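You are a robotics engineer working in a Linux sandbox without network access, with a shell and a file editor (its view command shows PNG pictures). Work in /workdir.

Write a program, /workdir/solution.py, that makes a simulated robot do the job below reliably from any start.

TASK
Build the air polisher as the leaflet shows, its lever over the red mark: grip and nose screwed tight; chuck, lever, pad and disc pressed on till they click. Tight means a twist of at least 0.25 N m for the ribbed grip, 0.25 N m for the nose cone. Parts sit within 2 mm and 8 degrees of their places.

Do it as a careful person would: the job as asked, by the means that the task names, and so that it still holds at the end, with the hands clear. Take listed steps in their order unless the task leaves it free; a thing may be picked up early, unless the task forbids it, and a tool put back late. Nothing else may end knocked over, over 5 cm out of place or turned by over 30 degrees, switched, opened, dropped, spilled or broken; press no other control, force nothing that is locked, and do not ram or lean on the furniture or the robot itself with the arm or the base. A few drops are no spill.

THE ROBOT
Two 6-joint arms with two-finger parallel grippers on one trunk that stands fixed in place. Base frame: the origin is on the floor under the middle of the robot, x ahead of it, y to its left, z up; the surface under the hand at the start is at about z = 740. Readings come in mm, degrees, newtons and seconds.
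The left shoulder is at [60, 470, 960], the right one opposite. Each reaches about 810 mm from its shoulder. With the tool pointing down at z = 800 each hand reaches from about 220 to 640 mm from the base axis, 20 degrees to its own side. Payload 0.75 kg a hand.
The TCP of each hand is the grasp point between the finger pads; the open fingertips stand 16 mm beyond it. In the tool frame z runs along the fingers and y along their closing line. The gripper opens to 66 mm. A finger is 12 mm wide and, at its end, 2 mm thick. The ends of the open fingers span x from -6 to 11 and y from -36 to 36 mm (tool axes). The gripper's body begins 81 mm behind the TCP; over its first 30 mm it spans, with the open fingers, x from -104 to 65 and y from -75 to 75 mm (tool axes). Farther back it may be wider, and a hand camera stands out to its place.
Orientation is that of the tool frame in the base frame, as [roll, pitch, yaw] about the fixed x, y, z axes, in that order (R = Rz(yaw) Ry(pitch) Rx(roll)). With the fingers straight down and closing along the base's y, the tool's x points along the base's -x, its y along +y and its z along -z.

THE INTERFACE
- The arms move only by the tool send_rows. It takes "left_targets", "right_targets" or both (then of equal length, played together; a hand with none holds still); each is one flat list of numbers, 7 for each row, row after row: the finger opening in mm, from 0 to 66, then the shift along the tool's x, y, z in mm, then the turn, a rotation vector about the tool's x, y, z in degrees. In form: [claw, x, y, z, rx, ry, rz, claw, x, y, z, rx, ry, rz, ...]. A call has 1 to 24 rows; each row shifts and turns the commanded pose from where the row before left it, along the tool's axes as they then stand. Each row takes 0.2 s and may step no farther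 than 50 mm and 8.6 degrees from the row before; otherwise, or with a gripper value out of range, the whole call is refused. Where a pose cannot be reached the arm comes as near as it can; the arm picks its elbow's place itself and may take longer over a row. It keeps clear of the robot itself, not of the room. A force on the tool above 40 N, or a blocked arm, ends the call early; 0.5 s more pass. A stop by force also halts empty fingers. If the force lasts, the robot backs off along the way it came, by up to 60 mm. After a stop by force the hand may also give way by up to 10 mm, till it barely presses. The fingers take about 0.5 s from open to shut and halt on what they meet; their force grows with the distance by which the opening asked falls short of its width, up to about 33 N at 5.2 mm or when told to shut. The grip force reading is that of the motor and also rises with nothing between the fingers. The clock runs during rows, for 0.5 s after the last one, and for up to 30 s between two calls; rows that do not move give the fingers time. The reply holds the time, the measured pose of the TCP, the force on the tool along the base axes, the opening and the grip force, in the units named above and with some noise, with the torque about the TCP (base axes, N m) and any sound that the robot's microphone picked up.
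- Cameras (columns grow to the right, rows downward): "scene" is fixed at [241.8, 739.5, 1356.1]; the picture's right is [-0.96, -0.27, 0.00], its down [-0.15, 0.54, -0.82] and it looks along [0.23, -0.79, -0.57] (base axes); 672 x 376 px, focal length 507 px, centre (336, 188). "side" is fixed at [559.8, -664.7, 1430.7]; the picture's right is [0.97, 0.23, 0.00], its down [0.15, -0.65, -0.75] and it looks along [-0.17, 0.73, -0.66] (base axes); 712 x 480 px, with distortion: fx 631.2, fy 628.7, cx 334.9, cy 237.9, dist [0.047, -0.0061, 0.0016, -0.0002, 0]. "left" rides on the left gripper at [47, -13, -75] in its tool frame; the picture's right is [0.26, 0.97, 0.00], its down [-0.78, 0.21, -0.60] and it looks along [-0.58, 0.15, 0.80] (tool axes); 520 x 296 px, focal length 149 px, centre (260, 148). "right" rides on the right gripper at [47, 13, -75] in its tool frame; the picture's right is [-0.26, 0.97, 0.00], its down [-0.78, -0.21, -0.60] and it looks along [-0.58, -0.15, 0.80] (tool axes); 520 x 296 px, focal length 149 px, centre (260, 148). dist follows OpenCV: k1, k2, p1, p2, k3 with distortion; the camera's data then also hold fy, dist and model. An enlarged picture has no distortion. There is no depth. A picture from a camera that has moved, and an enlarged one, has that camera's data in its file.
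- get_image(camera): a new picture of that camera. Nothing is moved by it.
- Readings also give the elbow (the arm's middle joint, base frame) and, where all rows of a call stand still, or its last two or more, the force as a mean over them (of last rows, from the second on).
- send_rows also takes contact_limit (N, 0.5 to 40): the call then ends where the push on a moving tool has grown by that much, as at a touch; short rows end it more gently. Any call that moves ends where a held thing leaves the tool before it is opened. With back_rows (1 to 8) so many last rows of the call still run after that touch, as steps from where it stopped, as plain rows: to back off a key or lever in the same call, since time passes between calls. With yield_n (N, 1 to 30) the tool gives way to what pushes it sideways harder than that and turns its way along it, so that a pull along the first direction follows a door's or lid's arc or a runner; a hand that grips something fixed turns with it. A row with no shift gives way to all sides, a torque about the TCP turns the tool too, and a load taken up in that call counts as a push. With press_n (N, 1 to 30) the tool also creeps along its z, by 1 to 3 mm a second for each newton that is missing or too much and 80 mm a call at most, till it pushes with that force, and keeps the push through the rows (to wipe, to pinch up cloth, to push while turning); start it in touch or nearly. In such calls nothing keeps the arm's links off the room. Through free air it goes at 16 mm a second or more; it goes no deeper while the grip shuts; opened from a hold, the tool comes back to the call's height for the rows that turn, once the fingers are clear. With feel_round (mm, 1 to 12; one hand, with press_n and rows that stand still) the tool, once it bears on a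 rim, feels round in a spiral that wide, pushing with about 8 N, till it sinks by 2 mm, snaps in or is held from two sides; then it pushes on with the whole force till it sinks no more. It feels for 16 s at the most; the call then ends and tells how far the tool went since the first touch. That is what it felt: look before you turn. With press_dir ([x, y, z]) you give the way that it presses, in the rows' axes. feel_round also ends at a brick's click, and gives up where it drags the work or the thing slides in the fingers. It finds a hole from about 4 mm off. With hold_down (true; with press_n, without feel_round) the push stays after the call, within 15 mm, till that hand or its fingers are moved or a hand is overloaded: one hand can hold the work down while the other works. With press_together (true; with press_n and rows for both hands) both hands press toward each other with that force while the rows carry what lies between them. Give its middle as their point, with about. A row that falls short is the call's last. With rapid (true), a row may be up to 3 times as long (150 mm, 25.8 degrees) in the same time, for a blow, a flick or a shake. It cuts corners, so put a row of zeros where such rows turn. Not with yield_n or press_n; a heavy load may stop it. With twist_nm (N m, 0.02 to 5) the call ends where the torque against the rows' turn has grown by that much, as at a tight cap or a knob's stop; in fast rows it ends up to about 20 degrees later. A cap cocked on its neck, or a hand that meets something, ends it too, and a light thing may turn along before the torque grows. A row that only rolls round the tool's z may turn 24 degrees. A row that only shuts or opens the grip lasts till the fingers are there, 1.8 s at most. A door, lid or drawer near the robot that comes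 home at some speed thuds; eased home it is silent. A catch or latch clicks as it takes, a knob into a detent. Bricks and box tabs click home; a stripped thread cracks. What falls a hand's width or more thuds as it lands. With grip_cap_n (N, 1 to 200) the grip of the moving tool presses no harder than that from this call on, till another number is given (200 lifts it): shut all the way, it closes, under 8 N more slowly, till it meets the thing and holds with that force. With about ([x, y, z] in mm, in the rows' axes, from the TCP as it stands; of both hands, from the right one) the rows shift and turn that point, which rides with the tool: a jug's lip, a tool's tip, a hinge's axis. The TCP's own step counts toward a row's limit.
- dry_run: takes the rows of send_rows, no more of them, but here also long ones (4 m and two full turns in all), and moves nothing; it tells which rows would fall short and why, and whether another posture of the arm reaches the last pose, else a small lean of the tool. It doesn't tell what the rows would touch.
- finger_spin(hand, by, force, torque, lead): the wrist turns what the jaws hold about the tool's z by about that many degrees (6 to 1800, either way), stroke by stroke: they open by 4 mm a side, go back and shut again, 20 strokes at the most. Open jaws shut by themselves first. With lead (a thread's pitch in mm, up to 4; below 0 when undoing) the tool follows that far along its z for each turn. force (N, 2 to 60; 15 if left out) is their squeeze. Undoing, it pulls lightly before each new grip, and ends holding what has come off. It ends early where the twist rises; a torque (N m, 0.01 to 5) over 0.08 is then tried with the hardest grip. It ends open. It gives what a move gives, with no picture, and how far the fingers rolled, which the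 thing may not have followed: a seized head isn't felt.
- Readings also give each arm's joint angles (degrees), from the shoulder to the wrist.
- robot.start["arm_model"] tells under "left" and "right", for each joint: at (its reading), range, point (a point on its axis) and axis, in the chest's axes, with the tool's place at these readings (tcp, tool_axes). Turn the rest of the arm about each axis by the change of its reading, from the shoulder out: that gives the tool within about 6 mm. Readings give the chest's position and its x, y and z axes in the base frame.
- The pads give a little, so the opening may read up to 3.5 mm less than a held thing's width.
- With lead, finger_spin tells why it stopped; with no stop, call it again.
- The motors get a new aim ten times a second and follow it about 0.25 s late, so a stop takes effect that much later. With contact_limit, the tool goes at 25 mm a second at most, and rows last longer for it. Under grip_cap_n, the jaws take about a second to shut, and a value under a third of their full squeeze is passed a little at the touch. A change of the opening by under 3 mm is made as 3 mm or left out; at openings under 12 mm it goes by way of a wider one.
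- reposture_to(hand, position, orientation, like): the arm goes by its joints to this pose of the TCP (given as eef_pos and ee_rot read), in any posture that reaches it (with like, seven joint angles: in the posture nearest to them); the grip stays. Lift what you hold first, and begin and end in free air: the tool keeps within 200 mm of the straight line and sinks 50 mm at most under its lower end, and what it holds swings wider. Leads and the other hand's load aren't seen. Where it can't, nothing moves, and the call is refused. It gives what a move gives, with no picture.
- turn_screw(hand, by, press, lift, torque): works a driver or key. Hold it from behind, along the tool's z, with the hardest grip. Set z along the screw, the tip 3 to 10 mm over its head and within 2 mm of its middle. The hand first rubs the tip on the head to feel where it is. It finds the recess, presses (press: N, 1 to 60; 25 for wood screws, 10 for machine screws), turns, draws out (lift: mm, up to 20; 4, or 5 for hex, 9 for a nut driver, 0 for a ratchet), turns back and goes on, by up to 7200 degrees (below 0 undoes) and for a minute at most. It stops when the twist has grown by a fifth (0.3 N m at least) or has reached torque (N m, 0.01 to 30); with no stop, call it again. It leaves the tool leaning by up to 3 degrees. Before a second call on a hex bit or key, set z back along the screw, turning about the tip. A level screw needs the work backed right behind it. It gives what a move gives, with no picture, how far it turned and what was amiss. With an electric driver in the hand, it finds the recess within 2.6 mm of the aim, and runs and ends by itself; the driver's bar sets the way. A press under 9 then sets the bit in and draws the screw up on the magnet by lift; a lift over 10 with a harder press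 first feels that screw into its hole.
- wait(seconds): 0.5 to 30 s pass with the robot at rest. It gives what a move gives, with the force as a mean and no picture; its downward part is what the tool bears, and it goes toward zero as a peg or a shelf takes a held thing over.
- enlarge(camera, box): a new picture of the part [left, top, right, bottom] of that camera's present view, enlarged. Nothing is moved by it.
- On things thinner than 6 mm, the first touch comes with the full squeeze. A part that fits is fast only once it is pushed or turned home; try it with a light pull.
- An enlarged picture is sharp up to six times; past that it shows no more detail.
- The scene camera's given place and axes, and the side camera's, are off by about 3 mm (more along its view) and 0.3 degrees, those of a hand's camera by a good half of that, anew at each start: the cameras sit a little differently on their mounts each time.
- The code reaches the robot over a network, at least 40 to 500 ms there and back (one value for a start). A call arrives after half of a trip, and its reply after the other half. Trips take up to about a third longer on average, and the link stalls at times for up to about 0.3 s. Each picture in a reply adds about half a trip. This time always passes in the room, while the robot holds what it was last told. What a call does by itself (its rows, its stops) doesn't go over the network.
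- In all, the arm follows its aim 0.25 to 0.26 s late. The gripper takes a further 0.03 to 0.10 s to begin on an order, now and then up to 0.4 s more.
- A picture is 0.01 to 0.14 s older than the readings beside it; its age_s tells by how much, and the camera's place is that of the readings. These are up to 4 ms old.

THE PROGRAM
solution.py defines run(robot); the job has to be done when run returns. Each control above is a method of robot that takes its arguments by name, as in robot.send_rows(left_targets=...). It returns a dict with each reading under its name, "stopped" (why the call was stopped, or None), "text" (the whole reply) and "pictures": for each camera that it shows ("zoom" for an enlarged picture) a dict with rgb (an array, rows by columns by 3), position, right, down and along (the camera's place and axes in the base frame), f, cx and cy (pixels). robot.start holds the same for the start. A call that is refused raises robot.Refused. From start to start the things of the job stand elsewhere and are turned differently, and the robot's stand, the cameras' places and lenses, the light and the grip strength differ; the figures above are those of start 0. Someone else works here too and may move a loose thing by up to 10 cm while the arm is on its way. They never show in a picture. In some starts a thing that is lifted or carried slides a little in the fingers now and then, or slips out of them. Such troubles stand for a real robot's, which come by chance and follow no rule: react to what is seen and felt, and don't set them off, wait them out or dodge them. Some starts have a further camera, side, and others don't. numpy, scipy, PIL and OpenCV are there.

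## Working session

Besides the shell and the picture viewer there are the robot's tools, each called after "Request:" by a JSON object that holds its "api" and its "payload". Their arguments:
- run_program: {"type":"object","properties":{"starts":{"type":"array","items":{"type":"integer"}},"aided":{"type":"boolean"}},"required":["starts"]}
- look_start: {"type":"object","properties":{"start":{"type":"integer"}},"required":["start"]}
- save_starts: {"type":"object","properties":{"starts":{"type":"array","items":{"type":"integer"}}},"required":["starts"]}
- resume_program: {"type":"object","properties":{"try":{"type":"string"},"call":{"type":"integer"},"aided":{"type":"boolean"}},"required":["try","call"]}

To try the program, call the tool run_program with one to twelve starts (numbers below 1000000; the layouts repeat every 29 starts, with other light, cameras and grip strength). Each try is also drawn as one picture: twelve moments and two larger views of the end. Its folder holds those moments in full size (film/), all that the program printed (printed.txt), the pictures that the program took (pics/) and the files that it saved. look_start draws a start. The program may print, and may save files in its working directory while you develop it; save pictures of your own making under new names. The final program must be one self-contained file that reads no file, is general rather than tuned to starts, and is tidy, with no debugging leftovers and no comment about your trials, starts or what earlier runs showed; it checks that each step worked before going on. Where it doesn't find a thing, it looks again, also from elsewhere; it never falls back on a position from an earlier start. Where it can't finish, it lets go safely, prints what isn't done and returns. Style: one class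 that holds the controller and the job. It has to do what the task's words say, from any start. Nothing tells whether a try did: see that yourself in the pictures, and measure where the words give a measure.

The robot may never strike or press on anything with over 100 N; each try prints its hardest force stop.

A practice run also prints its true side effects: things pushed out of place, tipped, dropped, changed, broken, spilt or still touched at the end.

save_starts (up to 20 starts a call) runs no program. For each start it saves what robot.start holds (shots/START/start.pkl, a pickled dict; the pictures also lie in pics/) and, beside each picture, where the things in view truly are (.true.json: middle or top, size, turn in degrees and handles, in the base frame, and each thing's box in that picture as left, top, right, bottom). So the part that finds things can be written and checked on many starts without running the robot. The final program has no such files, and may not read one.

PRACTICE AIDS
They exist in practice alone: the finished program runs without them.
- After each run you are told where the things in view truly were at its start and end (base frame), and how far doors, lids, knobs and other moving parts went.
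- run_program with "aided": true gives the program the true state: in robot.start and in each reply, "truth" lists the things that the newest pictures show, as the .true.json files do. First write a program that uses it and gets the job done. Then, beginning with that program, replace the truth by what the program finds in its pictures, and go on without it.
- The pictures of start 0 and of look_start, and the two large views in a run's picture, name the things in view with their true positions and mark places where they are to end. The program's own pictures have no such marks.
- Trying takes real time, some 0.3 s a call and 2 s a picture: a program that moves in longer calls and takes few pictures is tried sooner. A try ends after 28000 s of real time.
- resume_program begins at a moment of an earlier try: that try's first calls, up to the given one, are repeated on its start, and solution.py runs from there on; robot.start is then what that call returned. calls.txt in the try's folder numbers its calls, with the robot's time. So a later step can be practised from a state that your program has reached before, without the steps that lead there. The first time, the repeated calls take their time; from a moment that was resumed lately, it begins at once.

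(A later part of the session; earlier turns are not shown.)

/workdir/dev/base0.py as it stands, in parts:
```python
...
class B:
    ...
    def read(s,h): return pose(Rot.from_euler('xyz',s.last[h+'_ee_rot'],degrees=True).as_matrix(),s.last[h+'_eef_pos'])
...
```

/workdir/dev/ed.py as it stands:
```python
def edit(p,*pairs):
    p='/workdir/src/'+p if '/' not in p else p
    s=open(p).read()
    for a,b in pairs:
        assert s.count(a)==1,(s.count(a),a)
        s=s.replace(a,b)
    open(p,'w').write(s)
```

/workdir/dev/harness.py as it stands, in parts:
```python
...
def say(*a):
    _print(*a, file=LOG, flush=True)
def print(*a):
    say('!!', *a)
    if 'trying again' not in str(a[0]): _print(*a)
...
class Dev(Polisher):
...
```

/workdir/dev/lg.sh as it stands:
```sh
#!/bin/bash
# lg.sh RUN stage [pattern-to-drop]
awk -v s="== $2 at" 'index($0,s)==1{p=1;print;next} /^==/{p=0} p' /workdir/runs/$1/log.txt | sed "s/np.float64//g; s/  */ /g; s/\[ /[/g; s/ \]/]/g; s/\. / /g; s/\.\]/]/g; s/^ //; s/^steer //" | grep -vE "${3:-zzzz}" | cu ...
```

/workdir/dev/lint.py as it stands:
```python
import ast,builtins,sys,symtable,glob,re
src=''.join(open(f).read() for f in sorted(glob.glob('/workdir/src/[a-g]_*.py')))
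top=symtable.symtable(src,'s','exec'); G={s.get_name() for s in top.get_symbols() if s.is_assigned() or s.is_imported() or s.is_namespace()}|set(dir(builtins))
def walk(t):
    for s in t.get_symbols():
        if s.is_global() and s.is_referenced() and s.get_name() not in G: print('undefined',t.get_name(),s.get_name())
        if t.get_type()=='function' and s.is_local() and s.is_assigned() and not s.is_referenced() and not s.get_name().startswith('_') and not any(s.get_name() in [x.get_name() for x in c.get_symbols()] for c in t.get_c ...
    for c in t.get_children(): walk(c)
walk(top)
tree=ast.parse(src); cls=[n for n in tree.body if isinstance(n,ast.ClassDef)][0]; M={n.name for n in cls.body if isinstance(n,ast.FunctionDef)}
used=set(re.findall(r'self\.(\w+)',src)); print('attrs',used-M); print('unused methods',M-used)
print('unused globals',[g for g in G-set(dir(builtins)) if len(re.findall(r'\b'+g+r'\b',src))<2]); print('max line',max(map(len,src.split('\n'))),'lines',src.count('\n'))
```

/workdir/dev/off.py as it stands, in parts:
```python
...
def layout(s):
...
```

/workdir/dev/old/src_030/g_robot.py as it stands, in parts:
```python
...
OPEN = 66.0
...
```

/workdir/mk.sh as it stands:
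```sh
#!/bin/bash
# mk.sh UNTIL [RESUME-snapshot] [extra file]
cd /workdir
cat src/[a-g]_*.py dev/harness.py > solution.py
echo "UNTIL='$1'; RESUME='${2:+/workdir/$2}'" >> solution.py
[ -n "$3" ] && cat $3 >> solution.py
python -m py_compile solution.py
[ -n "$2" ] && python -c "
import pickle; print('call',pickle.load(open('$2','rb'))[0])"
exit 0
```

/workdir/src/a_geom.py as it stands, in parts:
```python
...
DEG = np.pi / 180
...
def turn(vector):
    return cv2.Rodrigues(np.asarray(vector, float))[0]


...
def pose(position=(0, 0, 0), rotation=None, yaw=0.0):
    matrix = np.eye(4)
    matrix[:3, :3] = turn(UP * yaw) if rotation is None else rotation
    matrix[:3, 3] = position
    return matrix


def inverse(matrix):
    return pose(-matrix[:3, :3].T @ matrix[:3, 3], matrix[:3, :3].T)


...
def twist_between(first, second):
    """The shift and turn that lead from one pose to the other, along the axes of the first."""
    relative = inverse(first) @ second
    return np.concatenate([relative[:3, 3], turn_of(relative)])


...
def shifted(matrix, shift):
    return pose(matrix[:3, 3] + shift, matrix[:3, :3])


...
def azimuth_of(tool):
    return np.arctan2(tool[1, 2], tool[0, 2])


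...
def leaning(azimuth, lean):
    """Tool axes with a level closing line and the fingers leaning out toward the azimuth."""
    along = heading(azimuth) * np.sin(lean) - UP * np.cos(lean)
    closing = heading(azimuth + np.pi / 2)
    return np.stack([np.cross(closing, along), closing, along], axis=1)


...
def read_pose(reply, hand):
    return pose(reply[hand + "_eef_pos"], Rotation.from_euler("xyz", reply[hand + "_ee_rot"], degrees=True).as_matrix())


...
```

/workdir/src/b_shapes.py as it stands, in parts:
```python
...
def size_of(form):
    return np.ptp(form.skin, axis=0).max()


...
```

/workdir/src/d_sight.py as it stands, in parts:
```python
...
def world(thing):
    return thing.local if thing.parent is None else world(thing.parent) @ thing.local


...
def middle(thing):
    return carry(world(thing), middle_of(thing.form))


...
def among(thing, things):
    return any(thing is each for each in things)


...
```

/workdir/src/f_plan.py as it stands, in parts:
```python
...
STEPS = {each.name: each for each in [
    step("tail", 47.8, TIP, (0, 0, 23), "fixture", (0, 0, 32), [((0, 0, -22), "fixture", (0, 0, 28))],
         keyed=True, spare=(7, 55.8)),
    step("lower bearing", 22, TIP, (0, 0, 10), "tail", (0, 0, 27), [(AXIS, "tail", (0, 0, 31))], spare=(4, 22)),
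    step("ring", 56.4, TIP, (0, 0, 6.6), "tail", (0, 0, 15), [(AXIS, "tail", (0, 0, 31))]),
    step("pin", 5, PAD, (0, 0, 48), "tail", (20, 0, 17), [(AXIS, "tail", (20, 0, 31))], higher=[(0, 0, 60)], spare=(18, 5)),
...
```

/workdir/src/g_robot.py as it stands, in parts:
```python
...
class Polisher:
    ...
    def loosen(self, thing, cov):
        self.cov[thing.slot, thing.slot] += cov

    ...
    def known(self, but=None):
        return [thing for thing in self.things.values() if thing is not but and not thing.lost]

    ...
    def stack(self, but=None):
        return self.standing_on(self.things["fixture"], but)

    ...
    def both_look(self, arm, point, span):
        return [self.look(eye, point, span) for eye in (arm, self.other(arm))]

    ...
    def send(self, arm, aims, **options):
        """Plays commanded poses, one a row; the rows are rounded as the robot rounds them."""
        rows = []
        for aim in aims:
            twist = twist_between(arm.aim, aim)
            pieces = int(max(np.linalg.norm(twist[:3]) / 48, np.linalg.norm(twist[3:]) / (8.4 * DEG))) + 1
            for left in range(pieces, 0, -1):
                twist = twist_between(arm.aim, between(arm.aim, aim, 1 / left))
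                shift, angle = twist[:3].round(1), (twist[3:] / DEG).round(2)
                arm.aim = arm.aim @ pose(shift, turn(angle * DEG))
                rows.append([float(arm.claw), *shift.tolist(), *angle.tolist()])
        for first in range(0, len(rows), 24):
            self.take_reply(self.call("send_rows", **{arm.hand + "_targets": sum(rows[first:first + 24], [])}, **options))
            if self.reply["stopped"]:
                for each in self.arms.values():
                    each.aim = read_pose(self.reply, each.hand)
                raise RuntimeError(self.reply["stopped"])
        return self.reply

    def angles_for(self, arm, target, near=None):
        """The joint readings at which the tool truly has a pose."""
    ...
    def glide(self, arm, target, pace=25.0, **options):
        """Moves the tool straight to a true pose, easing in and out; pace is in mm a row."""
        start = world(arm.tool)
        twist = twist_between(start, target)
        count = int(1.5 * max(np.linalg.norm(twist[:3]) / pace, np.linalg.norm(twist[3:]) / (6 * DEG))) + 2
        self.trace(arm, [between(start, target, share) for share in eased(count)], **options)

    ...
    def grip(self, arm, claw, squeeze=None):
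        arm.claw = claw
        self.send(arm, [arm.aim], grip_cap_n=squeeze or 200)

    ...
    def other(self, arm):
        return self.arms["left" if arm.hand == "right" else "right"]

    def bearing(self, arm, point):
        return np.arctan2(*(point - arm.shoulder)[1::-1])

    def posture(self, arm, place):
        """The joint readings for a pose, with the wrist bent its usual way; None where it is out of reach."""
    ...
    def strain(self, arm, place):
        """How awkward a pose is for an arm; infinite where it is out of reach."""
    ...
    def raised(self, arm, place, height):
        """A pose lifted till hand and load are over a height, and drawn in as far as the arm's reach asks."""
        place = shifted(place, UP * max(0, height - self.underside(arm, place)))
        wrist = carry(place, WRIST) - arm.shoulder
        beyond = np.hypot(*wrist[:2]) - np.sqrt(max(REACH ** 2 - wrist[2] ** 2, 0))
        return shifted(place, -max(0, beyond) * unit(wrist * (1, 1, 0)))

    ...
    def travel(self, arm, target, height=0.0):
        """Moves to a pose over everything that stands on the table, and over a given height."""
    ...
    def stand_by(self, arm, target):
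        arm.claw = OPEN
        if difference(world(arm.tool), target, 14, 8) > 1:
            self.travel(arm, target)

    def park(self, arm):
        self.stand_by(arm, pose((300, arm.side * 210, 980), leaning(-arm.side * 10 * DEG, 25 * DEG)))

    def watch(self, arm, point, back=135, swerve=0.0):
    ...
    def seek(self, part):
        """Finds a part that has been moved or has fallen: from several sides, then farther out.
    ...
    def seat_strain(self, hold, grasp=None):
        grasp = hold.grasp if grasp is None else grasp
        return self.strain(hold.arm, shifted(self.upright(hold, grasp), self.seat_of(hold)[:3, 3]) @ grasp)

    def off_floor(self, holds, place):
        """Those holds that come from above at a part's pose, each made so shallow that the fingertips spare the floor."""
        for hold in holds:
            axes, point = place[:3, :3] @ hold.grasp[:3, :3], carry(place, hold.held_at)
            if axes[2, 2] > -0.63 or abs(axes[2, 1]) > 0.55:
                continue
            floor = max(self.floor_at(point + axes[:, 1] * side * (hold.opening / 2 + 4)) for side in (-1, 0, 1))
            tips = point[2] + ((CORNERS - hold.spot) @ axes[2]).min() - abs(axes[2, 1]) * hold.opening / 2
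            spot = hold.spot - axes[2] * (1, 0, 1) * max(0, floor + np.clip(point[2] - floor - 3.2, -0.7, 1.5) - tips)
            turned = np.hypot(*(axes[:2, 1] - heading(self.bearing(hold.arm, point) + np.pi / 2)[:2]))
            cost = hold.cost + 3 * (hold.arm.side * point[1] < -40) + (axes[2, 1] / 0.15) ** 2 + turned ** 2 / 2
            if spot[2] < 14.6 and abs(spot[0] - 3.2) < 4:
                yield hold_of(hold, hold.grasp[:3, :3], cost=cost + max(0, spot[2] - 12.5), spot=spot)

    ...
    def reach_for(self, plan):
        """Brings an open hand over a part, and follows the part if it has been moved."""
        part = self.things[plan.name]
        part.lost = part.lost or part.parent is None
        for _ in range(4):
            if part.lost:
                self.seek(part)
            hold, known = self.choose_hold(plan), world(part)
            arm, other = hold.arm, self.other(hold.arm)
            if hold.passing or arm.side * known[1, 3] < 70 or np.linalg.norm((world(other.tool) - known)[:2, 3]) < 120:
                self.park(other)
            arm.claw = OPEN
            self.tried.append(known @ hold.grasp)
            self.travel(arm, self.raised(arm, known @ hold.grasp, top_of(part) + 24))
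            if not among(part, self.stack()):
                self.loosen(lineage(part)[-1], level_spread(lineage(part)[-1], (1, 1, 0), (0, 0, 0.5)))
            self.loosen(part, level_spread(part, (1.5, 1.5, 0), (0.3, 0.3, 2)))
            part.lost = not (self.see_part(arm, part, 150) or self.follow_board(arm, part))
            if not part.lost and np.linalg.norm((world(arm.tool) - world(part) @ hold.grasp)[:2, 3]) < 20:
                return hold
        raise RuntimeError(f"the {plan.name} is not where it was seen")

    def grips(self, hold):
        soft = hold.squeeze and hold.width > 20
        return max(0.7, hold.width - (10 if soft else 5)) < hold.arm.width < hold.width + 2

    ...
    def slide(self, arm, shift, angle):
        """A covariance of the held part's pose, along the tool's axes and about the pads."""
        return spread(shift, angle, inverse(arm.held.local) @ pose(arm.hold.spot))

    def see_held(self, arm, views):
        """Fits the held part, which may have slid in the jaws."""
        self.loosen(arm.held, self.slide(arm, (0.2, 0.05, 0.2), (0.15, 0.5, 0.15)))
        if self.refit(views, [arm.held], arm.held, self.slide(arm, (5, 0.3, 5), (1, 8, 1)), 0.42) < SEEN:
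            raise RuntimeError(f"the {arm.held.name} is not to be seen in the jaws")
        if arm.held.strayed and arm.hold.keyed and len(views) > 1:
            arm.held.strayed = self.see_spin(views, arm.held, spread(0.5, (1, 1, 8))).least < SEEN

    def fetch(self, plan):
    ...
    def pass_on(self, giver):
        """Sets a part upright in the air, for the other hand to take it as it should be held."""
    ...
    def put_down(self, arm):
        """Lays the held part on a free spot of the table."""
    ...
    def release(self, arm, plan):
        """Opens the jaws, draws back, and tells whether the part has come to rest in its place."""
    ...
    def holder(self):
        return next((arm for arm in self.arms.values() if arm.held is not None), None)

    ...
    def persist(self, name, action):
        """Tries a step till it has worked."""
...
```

```bash
cd /workdir && grep -h "out of reach" runs/033_start*/log.txt | sed 's/[0-9.]\+/N/g' | sort | uniq -c | cut -c1-200; dev/lg.sh 033_start13 "disc" '^settle|^#[0-9]+ [lr] |^fit|^refit pin|^grip' 125 | head -16; cat > dev/t1.py <<'EOF'
exec(open('/workdir/dev/off.py').read())
job=layout(4); arm=job.arms['right']
for out in (0,60,120,200,300):
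    P=pose((300+out/4,arm.side*(210+out),980),leaning(-arm.side*10*DEG,25*DEG)); print(out,job.posture(arm,P)/DEG,job.strain(arm,P))
EOF
python dev/t1.py
```

```text
      3    #N right hand out of reach, approached as far as the arm can: row N (row N: the arm would meet the other arm; short by N mm and N degrees)
      7 !! vane N: the vane N is out of reach; trying again
== disc at call 1807, time 3218, real 7058
hold right cost 3.4 lean 30 az -10 world-lean 30 at [0 0 6] spot [3.5 0 12.5] room 20 1s
travel #1809 r [403 -262 819] off [0 1 2] q [44 20 120 -48 39 104]
refit disc #1810R n=97 0.53 
refit disc #1812R n=158 0.58 
travel #1819 l [403 103 1014] off [1 -0 -2] q [48 12 88 -3 52 2]
travel #1821 r [493 1 984] off [2 -1 -2] q [47 41 47 -1 63 -1]
refit disc #1822R n=84 0.36 #1823L n=67 0.55 
SLID [2.12 -0.38 3.48] [-1.4 -0.33 0.81]
#1824 stopped in row 7 (right hand): the held thing left the tool; the commanded pose is now the measured one
!! disc: stopped in row 7 (right hand): the held thing left the tool; the commanded pose is now the measured one; trying agai
guess disc #1831R n=180 0.13 #1832L n=145 0.28 0 [14, -28, -20, 10, 4] at [495 5 938] tilt 1 yaw 60
placed disc [0.46 0.92 -3.09] [-0.97 -0.1 12.01] False tail yaw -2.9
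hold left cost 0.5 lean 35 az -110 world-lean 36 at [-0 0 6] spot [3.5 0 12.5] room 20 1s
travel #1834 r [300 -210 980] off [-1 -1 0] q [57 -10 120 -23 55 58]
travel #1835 l [492 9 988] off [1 0 -1] q [48 35 59 -1 50 -2]
0 [ 57.  -9. 120. -22.  54.  58.] 0.6529823781359962
60 [ 47. -17. 127. -19.  51.  47.] 0.47471058833814067
120 [ 34. -22. 132. -13.  48.  31.] 0.2762802920950789
200 [ 12. -25. 134.  -1.  46.   3.] 0.12114314386967295
300 [-13. -19. 129.  13.  48. -30.] 0.27333679776101116
```

```bash
cd /workdir && cat > dev/e1.py <<'EOF'
exec(open('/workdir/dev/ed.py').read())
edit('g_robot.py',
('''    def park(self, arm):
        self.stand_by(arm, pose((300, arm.side * 210, 980), leaning(-arm.side * 10 * DEG, 25 * DEG)))
''','''    def park(self, arm, beyond=0.0):
        """Takes a free hand back to its own side, and well beyond a given y."""
        out = np.clip(arm.side * beyond, 0, 300)
        self.stand_by(arm, pose((300 + out / 4, arm.side * (210 + out), 980), leaning(-arm.side * 10 * DEG, 25 * DEG)))
'''),
('''< 120:
                self.park(other)
''','''< 120:
                self.park(other, known[1, 3])
'''),
('''            if self.reply["stopped"]:
                for each in self.arms.values():
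                    each.aim = read_pose(self.reply, each.hand)
                raise RuntimeError(self.reply["stopped"])
''','''            if self.reply["stopped"]:
                for each in self.arms.values():
                    each.aim = read_pose(self.reply, each.hand)
                raise RuntimeError(self.reply["stopped"])
            if "would meet" in self.reply["text"]:
                raise RuntimeError(f"the {arm.hand} arm's way is not free")
'''),
('''cost = hold.cost + 3 * (hold.arm.side * point[1] < -40) + (axes''','''across = min(0, hold.arm.side * point[1]) / 70
            cost = hold.cost + across ** 2 + (axes'''),
)
EOF
python dev/e1.py; cat > dev/x2.py <<'EOF'
def nominal(self, plan):
    if plan.base == 'fixture' or among(self.things[plan.base], self.stack()): return world(self.things[plan.base]) @ plan.seat
    if plan.base == 'rotor': return world(self.things['fixture']) @ pose((-10.2, 0, 71))
    return nominal(self, STEPS[plan.base]) @ plan.seat
Dev.seat_of = nominal
def AFTER(job):
    """drop a part on purpose, recover it up to a usual hold, then lay it down"""
    key = int(abs(job.robot.start['left_eef_pos'][0] * 10 + job.robot.start['right_eef_pos'][1] * 10)); rng = np.random.default_rng(key + SEED); out = []
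    for name in rng.permutation(DROPS)[:COUNT]:
        name = str(name); plan = STEPS[name]; part = job.things[name]; say('== drop %s at call %d' % (name, job.robot.n))
        def drop():
            if job.holder() is not None and not job.grips(job.holder().hold): return True
            arm = job.holder() or job.fetch(plan); P = world(arm.tool)
            job.glide(arm, job.raised(arm, P, rng.uniform(790, 880)))
            if rng.random() < 0.3:
                job.park(job.other(arm))
                job.travel(arm, shifted(world(arm.tool), rng.uniform(0, 0.6) * (np.array([470, 0, 0]) - P[:3, 3]) * (1, 1, 0)))
            job.glide(arm, world(arm.tool) @ pose(rotation=turn(rng.normal(0, 0.05, 3))))
            job.grip(arm, min(OPEN, arm.width + 12)); job.grip(arm, 0.0); return True
        def regain():
            job.goes += 1; arm = job.holder()
            if arm is not None and not job.grips(arm.hold): job.release(arm, plan)
            arm = job.holder() or job.fetch(plan)
            if arm.hold.passing or job.seat_strain(arm.hold, inverse(arm.held.local)) == np.inf: arm = job.pass_on(arm); job.note_ = 'P'
            job.park(job.other(arm), -arm.side * 30)
            T = pose((380, arm.side * 60, 900), yaw=job.bearing(arm, np.array([380, arm.side * 60, 0])) - azimuth_of(inverse(part.local))) @ inverse(part.local)
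            job.travel(arm, T); job.loosen(part, job.slide(arm, (1.5, 0.2, 1.5), (0.5, 3, 0.5)))
            job.see_held(arm, job.both_look(arm, middle(part), 50 + size_of(part.form)))
            say('  HELD', twist_between(arm.hold.grasp, inverse(part.local))[:3], twist_between(arm.hold.grasp, inverse(part.local))[3:] / DEG); return True
        job.goes, job.note_ = 0, ''
        ok = job.persist(name, drop) and job.persist(name, regain)
        out.append('%s:%s%s%d' % (name, 'ok' if ok else 'FAIL', job.note_, job.goes)); say('RESULT', out[-1])
        if job.holder() is not None:
            job.persist('down', lambda: job.put_down(job.holder()) or True)
        if ok:
            try: job.seek(part)
            except RuntimeError as e: out.append('(unseen after put down)')
    print(' '.join(out))
DROPS = ['rotor', 'pin', 'vane 1', 'vane 4', 'lever', 'lever', 'pin', 'tail', 'cylinder', 'chuck', 'pad', 'grip', 'spacer', 'disc', 'nose', 'ring', 'lower bearing', 'upper plate']; DROPS = sorted(set(DROPS)); COUNT = 6; SEED = 0
EOF
./mk.sh survey "" dev/x2.py; python dev/lint.py | tail -2
```

```text
unused globals ['run']
max line 140 lines 2047
```

Request:
{"api": "run_program", "payload": {"starts": [1,3,4,5,8,11]}}

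```text
start 1: the program ran to its end; ended at 974 s after 721 calls; force stops 0; side effects: none; picture: runs/034_start1/film.png
truly, at the start (base frame, mm): tail head middle [423.0, -149.0, 771.0], turned -81.0 degrees; exhaust ring middle [440.0, -288.0, 760.0], turned -81.0 degrees; locating pin middle [528.0, 123.0, 779.0], turned -81.0 degrees; ball bearing middle [367.0, 156.0, 762.0], turned -81.0 degrees; end plate middle [358.0, 230.0, 760.0], turned -81.0 degrees; ball bearing middle [421.0, 165.0, 762.0], turned -81.0 degrees; end plate middle [431.0, 241.0, 760.0], turned -81.0 degrees; motor cylinder middle [506.0, 253.0, 776.0], turned -81.0 degrees; rotor middle [516.0, 179.0, 796.0], turned -81.0 degrees; vane middle [376.0, 99.0, 765.0], turned -81.0 degrees; vane middle [412.0, 105.0, 765.0], turned -81.0 degrees; vane middle [447.0, 110.0, 765.0], turned -81.0 degrees; vane middle [483.0, 116.0, 765.0], turned -81.0 degrees; shaft spacer middle [466.0, 172.0, 764.0], turned -81.0 degrees; ribbed grip middle [589.0, -260.0, 794.0], turned -81.0 degrees; nose cone middle [511.0, -175.0, 771.0], turned -81.0 degrees
truly, at the end (base frame, mm): tail head middle [423.0, -148.0, 771.0], turned -82.0 degrees; exhaust ring middle [439.0, -288.0, 760.0], turned -82.0 degrees; locating pin middle [528.0, 123.0, 779.0], turned -81.0 degrees; ball bearing middle [367.0, 156.0, 762.0], turned -81.0 degrees; end plate middle [358.0, 230.0, 760.0], turned -81.0 degrees; ball bearing middle [421.0, 165.0, 762.0], turned -81.0 degrees; end plate middle [431.0, 241.0, 760.0], turned -81.0 degrees; motor cylinder middle [398.0, 341.0, 760.0], turned -71.0 degrees; rotor middle [516.0, 179.0, 796.0], turned -81.0 degrees; vane middle [376.0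, 99.0, 765.0], turned -81.0 degrees; vane middle [412.0, 105.0, 765.0], turned -81.0 degrees; vane middle [447.0, 110.0, 765.0], turned -81.0 degrees; vane middle [280.0, -58.0, 760.0], turned -118.0 degrees; shaft spacer middle [466.0, 172.0, 764.0], turned -81.0 degrees; ribbed grip middle [336.0, -337.0, 778.0], turned -95.0 degrees; nose cone middle [320.0, -136.0, 755.0], turned -60.0 degrees
disc:ok1 pad:ok1 cylinder:ok1 grip:ok1 nose:ok1 vane 4:okP4
done ['survey'] calls 721 real 1135

start 3: the program ran to its end; ended at 950 s after 701 calls; force stops 0; side effects: none; picture: runs/034_start3/film.png
truly, at the start (base frame, mm): tail head middle [419.0, -134.0, 771.0], turned -116.0 degrees; exhaust ring middle [354.0, -258.0, 760.0], turned -116.0 degrees; locating pin middle [599.0, 193.0, 779.0], turned -66.0 degrees; ball bearing middle [435.0, 184.0, 762.0], turned -66.0 degrees; end plate middle [407.0, 253.0, 760.0], turned -66.0 degrees; ball bearing middle [485.0, 206.0, 762.0], turned -66.0 degrees; end plate middle [475.0, 283.0, 760.0], turned -66.0 degrees; motor cylinder middle [545.0, 313.0, 776.0], turned -66.0 degrees; rotor middle [573.0, 245.0, 796.0], turned -66.0 degrees; vane middle [458.0, 131.0, 765.0], turned -66.0 degrees; vane middle [491.0, 146.0, 765.0], turned -66.0 degrees; vane middle [524.0, 160.0, 765.0], turned -66.0 degrees; vane middle [557.0, 175.0, 765.0], turned -66.0 degrees; shaft spacer middle [527.0, 225.0, 764.0], turned -66.0 degrees; ribbed grip middle [492.0, -321.0, 794.0], turned -116.0 degrees; nose cone middle [477.0, -206.0, 771.0], turned -116.0 degrees
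truly, at the end (base frame, mm): tail head middle [419.0, -134.0, 771.0], turned -116.0 degrees; exhaust ring middle [354.0, -258.0, 760.0], turned -116.0 degrees; locating pin middle [600.0, 193.0, 779.0], turned -66.0 degrees; ball bearing middle [380.0, 62.0, 746.0], turned -30.0 degrees; end plate middle [407.0, 253.0, 760.0], turned -66.0 degrees; ball bearing middle [485.0, 206.0, 762.0], turned -66.0 degrees; end plate middle [475.0, 283.0, 760.0], turned -66.0 degrees; motor cylinder middle [545.0, 313.0, 776.0], turned -66.0 degrees; rotor middle [350.0, -314.0, 758.0], turned 110.0 degrees; vane middle [366.0, 337.0, 745.0], turned 157.0 degrees; vane middle [491.0, 146.0, 765.0], turned -66.0 degrees; vane middle [524.0, 160.0, 765.0], turned -66.0 degrees; vane middle [301.0, -118.0, 760.0], turned -124.0 degrees; shaft spacer middle [527.0, 224.0, 764.0], turned -66.0 degrees; ribbed grip middle [492.0, -320.0, 794.0], turned -116.0 degrees; nose cone middle [481.0, -213.0, 771.0], turned -101.0 degrees
lower bearing:ok1 vane 1:ok1 pad:ok1 vane 4:okP1 rotor:okP2 nose:ok1
done ['survey'] calls 701 real 1027

start 4: the program ran to its end; ended at 5734 s after 3746 calls; force stops 1, the hardest at 42 N; side effects: none; picture: runs/034_start4/film.png
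truly, at the start (base frame, mm): tail head middle [446.0, -184.0, 771.0], turned -60.0 degrees; exhaust ring middle [512.0, -308.0, 760.0], turned -60.0 degrees; locating pin middle [617.0, 144.0, 779.0], turned -77.0 degrees; ball bearing middle [454.0, 167.0, 762.0], turned -77.0 degrees; end plate middle [439.0, 240.0, 760.0], turned -77.0 degrees; ball bearing middle [506.0, 179.0, 762.0], turned -77.0 degrees; end plate middle [511.0, 256.0, 760.0], turned -77.0 degrees; motor cylinder middle [586.0, 273.0, 776.0], turned -77.0 degrees; rotor middle [600.0, 200.0, 796.0], turned -77.0 degrees; vane middle [466.0, 110.0, 765.0], turned -77.0 degrees; vane middle [502.0, 118.0, 765.0], turned -77.0 degrees; vane middle [537.0, 126.0, 765.0], turned -77.0 degrees; vane middle [572.0, 134.0, 765.0], turned -77.0 degrees; shaft spacer middle [551.0, 189.0, 764.0], turned -77.0 degrees; ribbed grip middle [642.0, -228.0, 794.0], turned -60.0 degrees; nose cone middle [538.0, -177.0, 771.0], turned -60.0 degrees
truly, at the end (base frame, mm): 
lower bearing:ok1 pad:ok3 lever:FAIL12 vane 1:okP1 grip:ok1 rotor:FAIL12
done ['survey'] calls 3746 real 5513

start 5: the program ran to its end; ended at 1155 s after 610 calls; force stops 0; side effects: none; picture: runs/034_start5/film.png
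truly, at the start (base frame, mm): tail head middle [447.0, -115.0, 771.0], turned -96.0 degrees; exhaust ring middle [427.0, -253.0, 760.0], turned -96.0 degrees; locating pin middle [537.0, 87.0, 779.0], turned -117.0 degrees; ball bearing middle [427.0, 209.0, 762.0], turned -117.0 degrees; end plate middle [463.0, 274.0, 760.0], turned -117.0 degrees; ball bearing middle [475.0, 185.0, 762.0], turned -117.0 degrees; end plate middle [529.0, 240.0, 760.0], turned -117.0 degrees; motor cylinder middle [596.0, 205.0, 776.0], turned -117.0 degrees; rotor middle [560.0, 141.0, 796.0], turned -117.0 degrees; vane middle [401.0, 158.0, 765.0], turned -117.0 degrees; vane middle [433.0, 141.0, 765.0], turned -117.0 degrees; vane middle [465.0, 125.0, 765.0], turned -117.0 degrees; vane middle [497.0, 108.0, 765.0], turned -117.0 degrees; shaft spacer middle [516.0, 164.0, 764.0], turned -117.0 degrees; ribbed grip middle [579.0, -266.0, 794.0], turned -96.0 degrees; nose cone middle [525.0, -164.0, 771.0], turned -96.0 degrees
truly, at the end (base frame, mm): tail head middle [324.0, -257.0, 766.0], turned -143.0 degrees; exhaust ring middle [398.0, -334.0, 744.0], turned -91.0 degrees; locating pin middle [537.0, 87.0, 779.0], turned -117.0 degrees; ball bearing middle [427.0, 209.0, 762.0], turned -117.0 degrees; end plate middle [463.0, 274.0, 760.0], turned -117.0 degrees; ball bearing middle [475.0, 185.0, 762.0], turned -117.0 degrees; end plate middle [394.0, 340.0, 744.0], turned -71.0 degrees; motor cylinder middle [596.0, 205.0, 776.0], turned -117.0 degrees; rotor middle [560.0, 141.0, 796.0], turned -117.0 degrees; vane middle [401.0, 158.0, 765.0], turned -117.0 degrees; vane middle [433.0, 141.0, 765.0], turned -117.0 degrees; vane middle [465.0, 125.0, 765.0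], turned -117.0 degrees; vane middle [497.0, 108.0, 765.0], turned -117.0 degrees; shaft spacer middle [516.0, 164.0, 764.0], turned -117.0 degrees; ribbed grip middle [576.0, -268.0, 794.0], turned -97.0 degrees; nose cone middle [354.0, -58.0, 755.0], turned -88.0 degrees
ring:ok1 chuck:okP1 nose:ok1 upper plate:ok1 disc:ok1 tail:ok1
done ['survey'] calls 610 real 1128

start 8: the program ran to its end; ended at 919 s after 611 calls; force stops 4, the hardest at 46 N; side effects: none; picture: runs/034_start8/film.png
truly, at the start (base frame, mm): tail head middle [456.0, -173.0, 771.0], turned -71.0 degrees; exhaust ring middle [496.0, -307.0, 760.0], turned -71.0 degrees; locating pin middle [511.0, 142.0, 779.0], turned -64.0 degrees; ball bearing middle [347.0, 127.0, 762.0], turned -64.0 degrees; end plate middle [316.0, 194.0, 760.0], turned -64.0 degrees; ball bearing middle [396.0, 151.0, 762.0], turned -64.0 degrees; end plate middle [383.0, 227.0, 760.0], turned -64.0 degrees; motor cylinder middle [451.0, 260.0, 776.0], turned -64.0 degrees; rotor middle [482.0, 193.0, 796.0], turned -64.0 degrees; vane middle [373.0, 75.0, 765.0], turned -64.0 degrees; vane middle [405.0, 91.0, 765.0], turned -64.0 degrees; vane middle [437.0, 106.0, 765.0], turned -64.0 degrees; vane middle [470.0, 122.0, 765.0], turned -64.0 degrees; shaft spacer middle [437.0, 171.0, 764.0], turned -64.0 degrees; ribbed grip middle [639.0, -254.0, 794.0], turned -71.0 degrees; nose cone middle [548.0, -184.0, 771.0], turned -71.0 degrees
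truly, at the end (base frame, mm): tail head middle [377.0, -60.0, 766.0], turned -77.0 degrees; exhaust ring middle [496.0, -307.0, 760.0], turned -71.0 degrees; locating pin middle [431.0, -305.0, 751.0], turned -83.0 degrees; ball bearing middle [391.0, 116.0, 762.0], turned -58.0 degrees; end plate middle [388.0, 179.0, 760.0], turned -52.0 degrees; ball bearing middle [437.0, 145.0, 762.0], turned -58.0 degrees; end plate middle [374.0, 342.0, 744.0], turned -62.0 degrees; motor cylinder middle [480.0, 260.0, 776.0], turned -58.0 degrees; rotor middle [518.0, 197.0, 796.0], turned -58.0 degrees; vane middle [421.0, 67.0, 765.0], turned -58.0 degrees; vane middle [452.0, 86.0, 765.0], turned -58.0 degrees; vane middle [482.0, 105.0, 765.0], turned -58.0 degrees; vane middle [513.0, 125.0, 765.0], turned -58.0 degrees; shaft spacer middle [476.0, 170.0, 764.0], turned -58.0 degrees; ribbed grip middle [337.0, -337.0, 778.0], turned -69.0 degrees; nose cone middle [363.0, -216.0, 755.0], turned -57.0 degrees
pin:okP1 tail:ok1 nose:ok1 grip:ok1 upper plate:ok1 (unseen after put down) vane 4:FAIL0
done ['survey'] calls 611 real 1134

start 11: the program ran to its end; ended at 3981 s after 3088 calls; force stops 0; side effects: none; picture: runs/034_start11/film.png
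truly, at the start (base frame, mm): tail head middle [465.0, -116.0, 771.0], turned -107.0 degrees; exhaust ring middle [419.0, -248.0, 760.0], turned -107.0 degrees; locating pin middle [475.0, 121.0, 779.0], turned -111.0 degrees; ball bearing middle [353.0, 231.0, 762.0], turned -111.0 degrees; end plate middle [382.0, 300.0, 760.0], turned -111.0 degrees; ball bearing middle [403.0, 212.0, 762.0], turned -111.0 degrees; end plate middle [451.0, 273.0, 760.0], turned -111.0 degrees; motor cylinder middle [522.0, 245.0, 776.0], turned -111.0 degrees; rotor middle [493.0, 177.0, 796.0], turned -111.0 degrees; vane middle [332.0, 177.0, 765.0], turned -111.0 degrees; vane middle [365.0, 164.0, 765.0], turned -111.0 degrees; vane middle [399.0, 151.0, 765.0], turned -111.0 degrees; vane middle [432.0, 138.0, 765.0], turned -111.0 degrees; shaft spacer middle [446.0, 195.0, 764.0], turned -111.0 degrees; ribbed grip middle [565.0, -290.0, 794.0], turned -107.0 degrees; nose cone middle [532.0, -179.0, 771.0], turned -107.0 degrees
truly, at the end (base frame, mm): tail head middle [465.0, -116.0, 771.0], turned -107.0 degrees; exhaust ring middle [392.0, -336.0, 744.0], turned -102.0 degrees; locating pin middle [475.0, 121.0, 779.0], turned -111.0 degrees; ball bearing middle [371.0, 60.0, 746.0], turned 103.0 degrees; end plate middle [382.0, 300.0, 760.0], turned -111.0 degrees; ball bearing middle [403.0, 212.0, 762.0], turned -111.0 degrees; end plate middle [451.0, 273.0, 760.0], turned -111.0 degrees; motor cylinder middle [293.0, 63.0, 760.0], turned -114.0 degrees; rotor middle [464.0, 236.0, 771.0], turned -178.0 degrees; vane middle [362.0, -126.0, 745.0], turned 48.0 degrees; vane middle [365.0, 165.0, 765.0], turned -111.0 degrees; vane middle [400.0, 151.0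, 765.0], turned -111.0 degrees; vane middle [432.0, 138.0, 765.0], turned -111.0 degrees; shaft spacer middle [443.0, 195.0, 764.0], turned -110.0 degrees; ribbed grip middle [565.0, -290.0, 794.0], turned -108.0 degrees; nose cone middle [532.0, -179.0, 771.0], turned -107.0 degrees
rotor:FAIL12 ring:ok1 pad:ok1 vane 1:ok1 lower bearing:ok1 cylinder:ok1
done ['survey'] calls 3088 real 4349
```

```bash
cd /workdir; for x in "4 lever" "4 rotor" "11 rotor"; do set -- $x; echo "--- $x"; dev/lg.sh 034_start$1 "drop $2" 'zzz' 130 | grep -E "^!!|FOUND|^hold|PASS|heard" | uniq -c | head -12; done
```

```text
--- 4 lever
      1 hold right cost 2.8 lean 30 az 0 world-lean 30 at [-3 0 35] spot [2.5 0 7] room 20 1s
      1 #235 heard: thud
      1 FOUND [564.1 -143.2 762.3] tilt 92 44s
      1 !! lever: the lever is out of reach; trying again
      1 FOUND [701.7 -135 753.4] tilt 89 35s
      1 !! lever: the lever is out of reach; trying again
      1 FOUND [882.6 69.4 744.7] tilt 106 185s
      1 !! lever: the lever is out of reach; trying again
      1 FOUND [999.2 69.8 753.4] tilt 108 37s
      1 !! lever: the lever is out of reach; trying again
      1 FOUND [962.4 211.3 742.1] tilt 117 163s
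      1 !! lever: the lever is out of reach; trying again
--- 4 rotor
      1 hold left cost 0.6 lean 30 az -40 world-lean 30 at [0 0 66] spot [2.5 0 7] room 20 0s
     12 !! rotor: the rotor is not to be seen; trying again
      1 !! lower bearing:ok1 pad:ok3 lever:FAIL12 vane 1:okP1 grip:ok1 rotor:FAIL12
      1 !! done ['survey'] calls 3746 real 5513
--- 11 rotor
      1 hold left cost 0.8 lean 30 az -10 world-lean 30 at [0 0 66] spot [2.5 0 7] room 20 1s
     12 !! rotor: the rotor is not to be seen; trying again
```

```bash
cd /workdir && awk '/^== drop upper plate/,0' runs/034_start8/log.txt | grep -E "^!!|FOUND|SEEK|hold|PASS|heard|^==|stopped|travel" | sed 's/  */ /g' | cut -c1-150 | uniq -c | head -40
```

```text
      1 == drop upper plate at call 395
      1  hold left cost 3.4 lean 20 az -50 world-lean 20 at [0. 0. 6.6] spot [ 3.5 0. 12.5] room 20 3s
      1  travel #397 l [379. 227. 807.] off [ 1. -2. 2.] q [ 41. 18. 123. -18. 19. 30.]
      1  #408 heard: thud
      1  SEEK upper plate [376. 225. 851.]
      1  travel #414 r [ 300. -210. 980.] off [ 1. -1. -0.] q [ 59. -9. 119. -26. 53. 61.]
      1  travel #415 l [297. 286. 923.] off [ 0. -0. -0.] q [ 39. -19. 142. -3. 28. 1.]
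      1  travel #416 r [285. 25. 923.] off [ 1. -2. -2.] q [67. 24. 89. -4. 39. 3.]
      1  travel #437 r [ 300. -210. 980.] off [1. 1. 0.] q [ 59. -9. 119. -26. 53. 61.]
      1  FOUND [377.1 226.1 759.9] tilt 0 61s
      1  hold left cost 3.4 lean 20 az -50 world-lean 20 at [0. 0. 6.6] spot [ 3.5 0. 12.5] room 20 2s
      1  travel #439 l [376. 226. 807.] off [-3. -1. 0.] q [ 42. 17. 124. -20. 19. 35.]
      1  travel #449 r [ 308. -240. 980.] off [-0. 1. 1.] q [ 54. -13. 123. -25. 51. 56.]
      1  travel #451 l [379. 61. 919.] off [-1. 1. -3.] q [53. 23. 88. -3. 48. 0.]
      1  travel #455 l [380. 340. 772.] off [-0. -3. 19.] q [ 24. 13. 140. -8. 0. 7.]
      1  SEEK upper plate [371. 342. 751.]
      1  travel #465 r [ 300. -210. 980.] off [ 0. -0. -0.] q [ 59. -9. 120. -26. 52. 61.]
      1  travel #467 l [279. 380. 923.] off [ 16. -4. -55.] q [ 24. -21. 160. -11. 6. 7.]
      1  #468 stopped in row 5 (left hand): the arm was blocked; the commanded pose is now the measured one
      1 == drop vane 4 at call 468
      1  hold left cost 8.4 lean 20 az 0 world-lean 20 at [-3.4 0. 36. ] spot [ 3.5 0. 12.5] room 20 0s
      2 !! vane 4: the left arm's way is not free; trying again
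      1  hold left cost 18.4 lean 20 az 0 world-lean 20 at [-3.4 0. 36. ] spot [ 3.5 0. 12.5] room 20 0s
      1  #477 stopped in row 19 (left hand): the force on the tool passed its limit at 43 N (the readings are from after the stop); the commanded pose is now 
      1 !! vane 4: stopped in row 19 (left hand): the force on the tool passed its limit at 43 N (the readings are from after the stop); the commanded pose is
      1  hold left cost 28.4 lean 20 az 0 world-lean 20 at [-3.4 0. 36. ] spot [ 3.5 0. 12.5] room 20 0s
      1  #482 stopped in row 18 (left hand): the force on the tool passed its limit at 46 N (the readings are from after the stop); the commanded pose is now 
      1 !! vane 4: stopped in row 18 (left hand): the force on the tool passed its limit at 46 N (the readings are from after the stop); the commanded pose is
      1  hold left cost 36.0 lean 45 az 0 world-lean 45 at [-3.4 0. 36. ] spot [ 3.5 0. 12.5] room 9 0s
      1  #488 stopped in row 21 (left hand): the force on the tool passed its limit at 40 N (the readings are from after the stop); the commanded pose is now 
      1 !! vane 4: stopped in row 21 (left hand): the force on the tool passed its limit at 40 N (the readings are from after the stop); the commanded pose is
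      1  hold left cost 41.6 lean 20 az 0 world-lean 20 at [-3.4 0. 36. ] spot [ 3.5 0. 12.5] room 20 0s
      1  #493 stopped in row 18 (left hand): the force on the tool passed its limit at 42 N (the readings are from after the stop); the commanded pose is now 
      1 !! vane 4: stopped in row 18 (left hand): the force on the tool passed its limit at 42 N (the readings are from after the stop); the commanded pose is
      1  hold left cost 49.2 lean 45 az 0 world-lean 45 at [-3.4 0. 36. ] spot [ 3.5 0. 12.5] room 9 0s
      1  travel #500 l [462. 131. 826.] off [-252. 147. 6.] q [ 56. 13. 126. -6. 62. 21.]
      1  travel #504 l [325. 243. 961.] off [-124. 24. -118.] q [ 58. 12. 124. -5. 67. 23.]
      1  SEEK vane 4 [501. 134. 764.]
      2 !! vane 4: the left arm's way is not free; trying again
      1  SEEK vane 4 [501. 134. 764.]
```

```bash
cd /workdir && awk '/travel #451/,/#477/' runs/034_start8/log.txt | grep -v "fit" | sed 's/  */ /g' | cut -c1-330 | head -30; sed -n '467,470p' runs/034_start8/calls.txt | cut -c1-300
```

```text
 travel #451 l [379. 61. 919.] off [-1. 1. -3.] q [53. 23. 88. -3. 48. 0.]
 guess upper plate #452L n=213 0.54 #453R n=187 0.53 0 [153, 140, 139, 141, 138, 139, 136, 138, 138, 136, 138, 140, 139, 140, 136, 138, 139, 137, 139, 138] at [380. 61. 901.] tilt 0 yaw -2
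 HELD [ 1.04 -0.21 0.78] [-0.35 0.73 0.08]
RESULT upper plate:ok1
 #455 left hand out of reach, approached as far as the arm can: row 8 (row 8: the arm can't take that pose from this posture; short by 14.0 mm and 0.0 degrees)
 travel #455 l [380. 340. 772.] off [-0. -3. 19.] q [ 24. 13. 140. -8. 0. 7.]
 steer #456 l [-0.2 -3.2 9. ] -> [-1.5 -4.7 1.7] F [0.5, -0.3, 1.6]
 steer #457 l [-1.5 -4.7 7.3] -> [ 1.1 -0.2 2.2] F [0.7, -0.8, 0.5]
 steer #458 l [ 1.1 -0.2 6.1] -> [-0.6 -0.6 0.4] F [-0.8, 0.5, 2.6]
 steer #459 l [-0.6 -0.6 7.4] -> [-0.4 0.5 -0.3] F [0.1, -0.3, 2.9]
 steer #460 l [-0.4 0.5 3.9] -> [-0.8 0.8 -0.2] F [-1.0, 0.7, 2.4]
 grip #462 l 62.8 62.8
 #463 left hand out of reach, approached as far as the arm can: row 1 (row 1: the arm can't take that pose from this posture; short by 6.0 mm and 0.0 degrees)
 grip #464 l 66.0 65.9
 SEEK upper plate [371. 342. 751.]
 travel #465 r [ 300. -210. 980.] off [ 0. -0. -0.] q [ 59. -9. 120. -26. 52. 61.]
 #466 left hand out of reach, approached as far as the arm can: row 4 (row 4: the arm can't take that pose from this posture; short by 7.0 mm and 0.0 degrees)
 #467 left hand out of reach, approached as far as the arm can: row 16 (row 16: joint 4, 6 at its end (1 is at the shoulder); short by 3.0 mm and 0.0 degrees)
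 travel #467 l [279. 380. 923.] off [ 16. -4. -55.] q [ 24. -21. 160. -11. 6. 7.]
 #468 stopped in row 5 (left hand): the arm was blocked; the commanded pose is now the measured one
== drop vane 4 at call 468
 hold left cost 8.4 lean 20 az 0 world-lean 20 at [-3.4 0. 36. ] spot [ 3.5 0. 12.5] room 20 0s
 #470 left hand out of reach, approached as far as the arm can: row 8 (row 8: joint 6 at its end (1 is at the shoulder); short by 9.0 mm and 2.0 degrees)
 #471 left hand out of reach, approached as far as the arm can: row 13 (row 13: the arm would meet the robot's body; short by 9.0 mm and 1.0 degrees)
!! vane 4: the left arm's way is not free; trying again
 #472 left hand out of reach, approached as far as the arm can: row 1 (row 1: the arm would meet the robot's body; short by 5.0 mm and 1.0 degrees)
!! vane 4: the left arm's way is not free; trying again
 hold left cost 18.4 lean 20 az 0 world-lean 20 at [-3.4 0. 36. ] spot [ 3.5 0. 12.5] room 20 0s
 #475 left hand out of reach, approached as far as the arm can: row 22 (row 22: joint 6 at its end (1 is at the shoulder); short by 11.0 mm and 2.0 degrees)
 #476 left hand out of reach, approached as far as the arm can: row 1 (row 1: joint 6 at its end (1 is at the shoulder); short by 14.0 mm and 2.0 degrees)
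467 732.7 s send_rows
468 734.3 s send_rows
469 736.8 s send_rows
470 739.1 s send_rows
```

```bash
cd /workdir && for s in 4 11; do dev/lg.sh 034_start$s "drop rotor" 'zzz' 130 | grep -E "SEEK|^guess" | head -12; done; grep -o "rotor middle[^;]*;" runs/034_start4/*.txt | head -3; ls runs/034_start4 | head -20
```

```text
SEEK rotor [589 174 889]
guess rotor #1138L n=198 0.28 #1139R n=225 0.07 0 [6] at [710 136 757] tilt 86 yaw 168
guess rotor #1140L n=217 0.29 #1141R n=224 0.07 0 [12] at [704 138 760] tilt 93 yaw 177
guess rotor #1142L n=140 0.49 #1143R n=115 0.05 0 [35] at [679 151 754] tilt 83 yaw 33
guess rotor #1144L n=199 0.27 #1145R n=226 0.06 0 [3] at [712 135 755] tilt 87 yaw 170
guess rotor #1146L n=207 0.06 #1147R n=160 0.28 0 [2] at [720 135 762] tilt 77 yaw -158
guess rotor #1148L n=212 0.11 #1149R n=206 0.30 0 [22] at [709 133 754] tilt 98 yaw -164
guess rotor #1150L n=222 0.11 #1151R n=221 0.26 0 [15] at [711 166 750] tilt 113 yaw -158
guess rotor #1152L n=215 0.05 #1153R n=198 0.25 0 [0] at [700 128 763] tilt 90 yaw -166
guess rotor #1154L n=162 0.03 #1155R n=167 0.00 0 [-44, -48, -49, -52, -48] at [589 174 793] tilt 10 yaw 10
guess rotor #1156L n=194 0.09 #1157R n=200 0.01 2 [-43, -39, -38, -44, -44] at [589 174 849] tilt 10 yaw 10
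guess rotor #1158L n=223 0.08 #1159R n=228 0.05 2 [-45, -44, -39] at [589 174 889] tilt 10 yaw 10
SEEK rotor [500 172 892]
guess rotor #34L n=188 0.27 #35R n=186 0.03 0 [0] at [527 201 776] tilt 84 yaw 53
guess rotor #36L n=176 0.33 #37R n=153 0.02 0 [11] at [529 198 768] tilt 96 yaw 47
guess rotor #38L n=225 0.28 #39R n=222 0.05 0 [7] at [498 177 769] tilt 103 yaw -148
guess rotor #40L n=226 0.28 #41R n=217 0.03 0 [2] at [498 176 768] tilt 102 yaw -148
guess rotor #42L n=243 0.06 #43R n=202 0.07 0 [-38] at [632 153 755] tilt 90 yaw 90
guess rotor #44L n=214 0.09 #45R n=172 0.06 0 [-27] at [632 150 754] tilt 102 yaw 72
guess rotor #46L n=219 0.08 #47R n=151 0.08 0 [-25] at [632 198 754] tilt 102 yaw 72
guess rotor #48L n=196 0.01 #49R n=107 0.13 0 [-29] at [520 180 771] tilt 102 yaw 54
guess rotor #50L n=176 0.03 #51R n=193 0.29 1 [-35, 4, 2, 1, -1] at [500 183 806] tilt 13 yaw -23
guess rotor #52L n=197 0.02 #53R n=213 0.08 2 [-46, -43, -41, -41, -41] at [500 172 844] tilt 2 yaw -22
guess rotor #54L n=206 0.05 #55R n=219 0.07 0 [-38, -48, -42, -46] at [500 172 868] tilt 2 yaw -22
calls.txt
film
film.png
log.txt
ov
pics
printed.txt
snap_survey.pkl
solution.py
```

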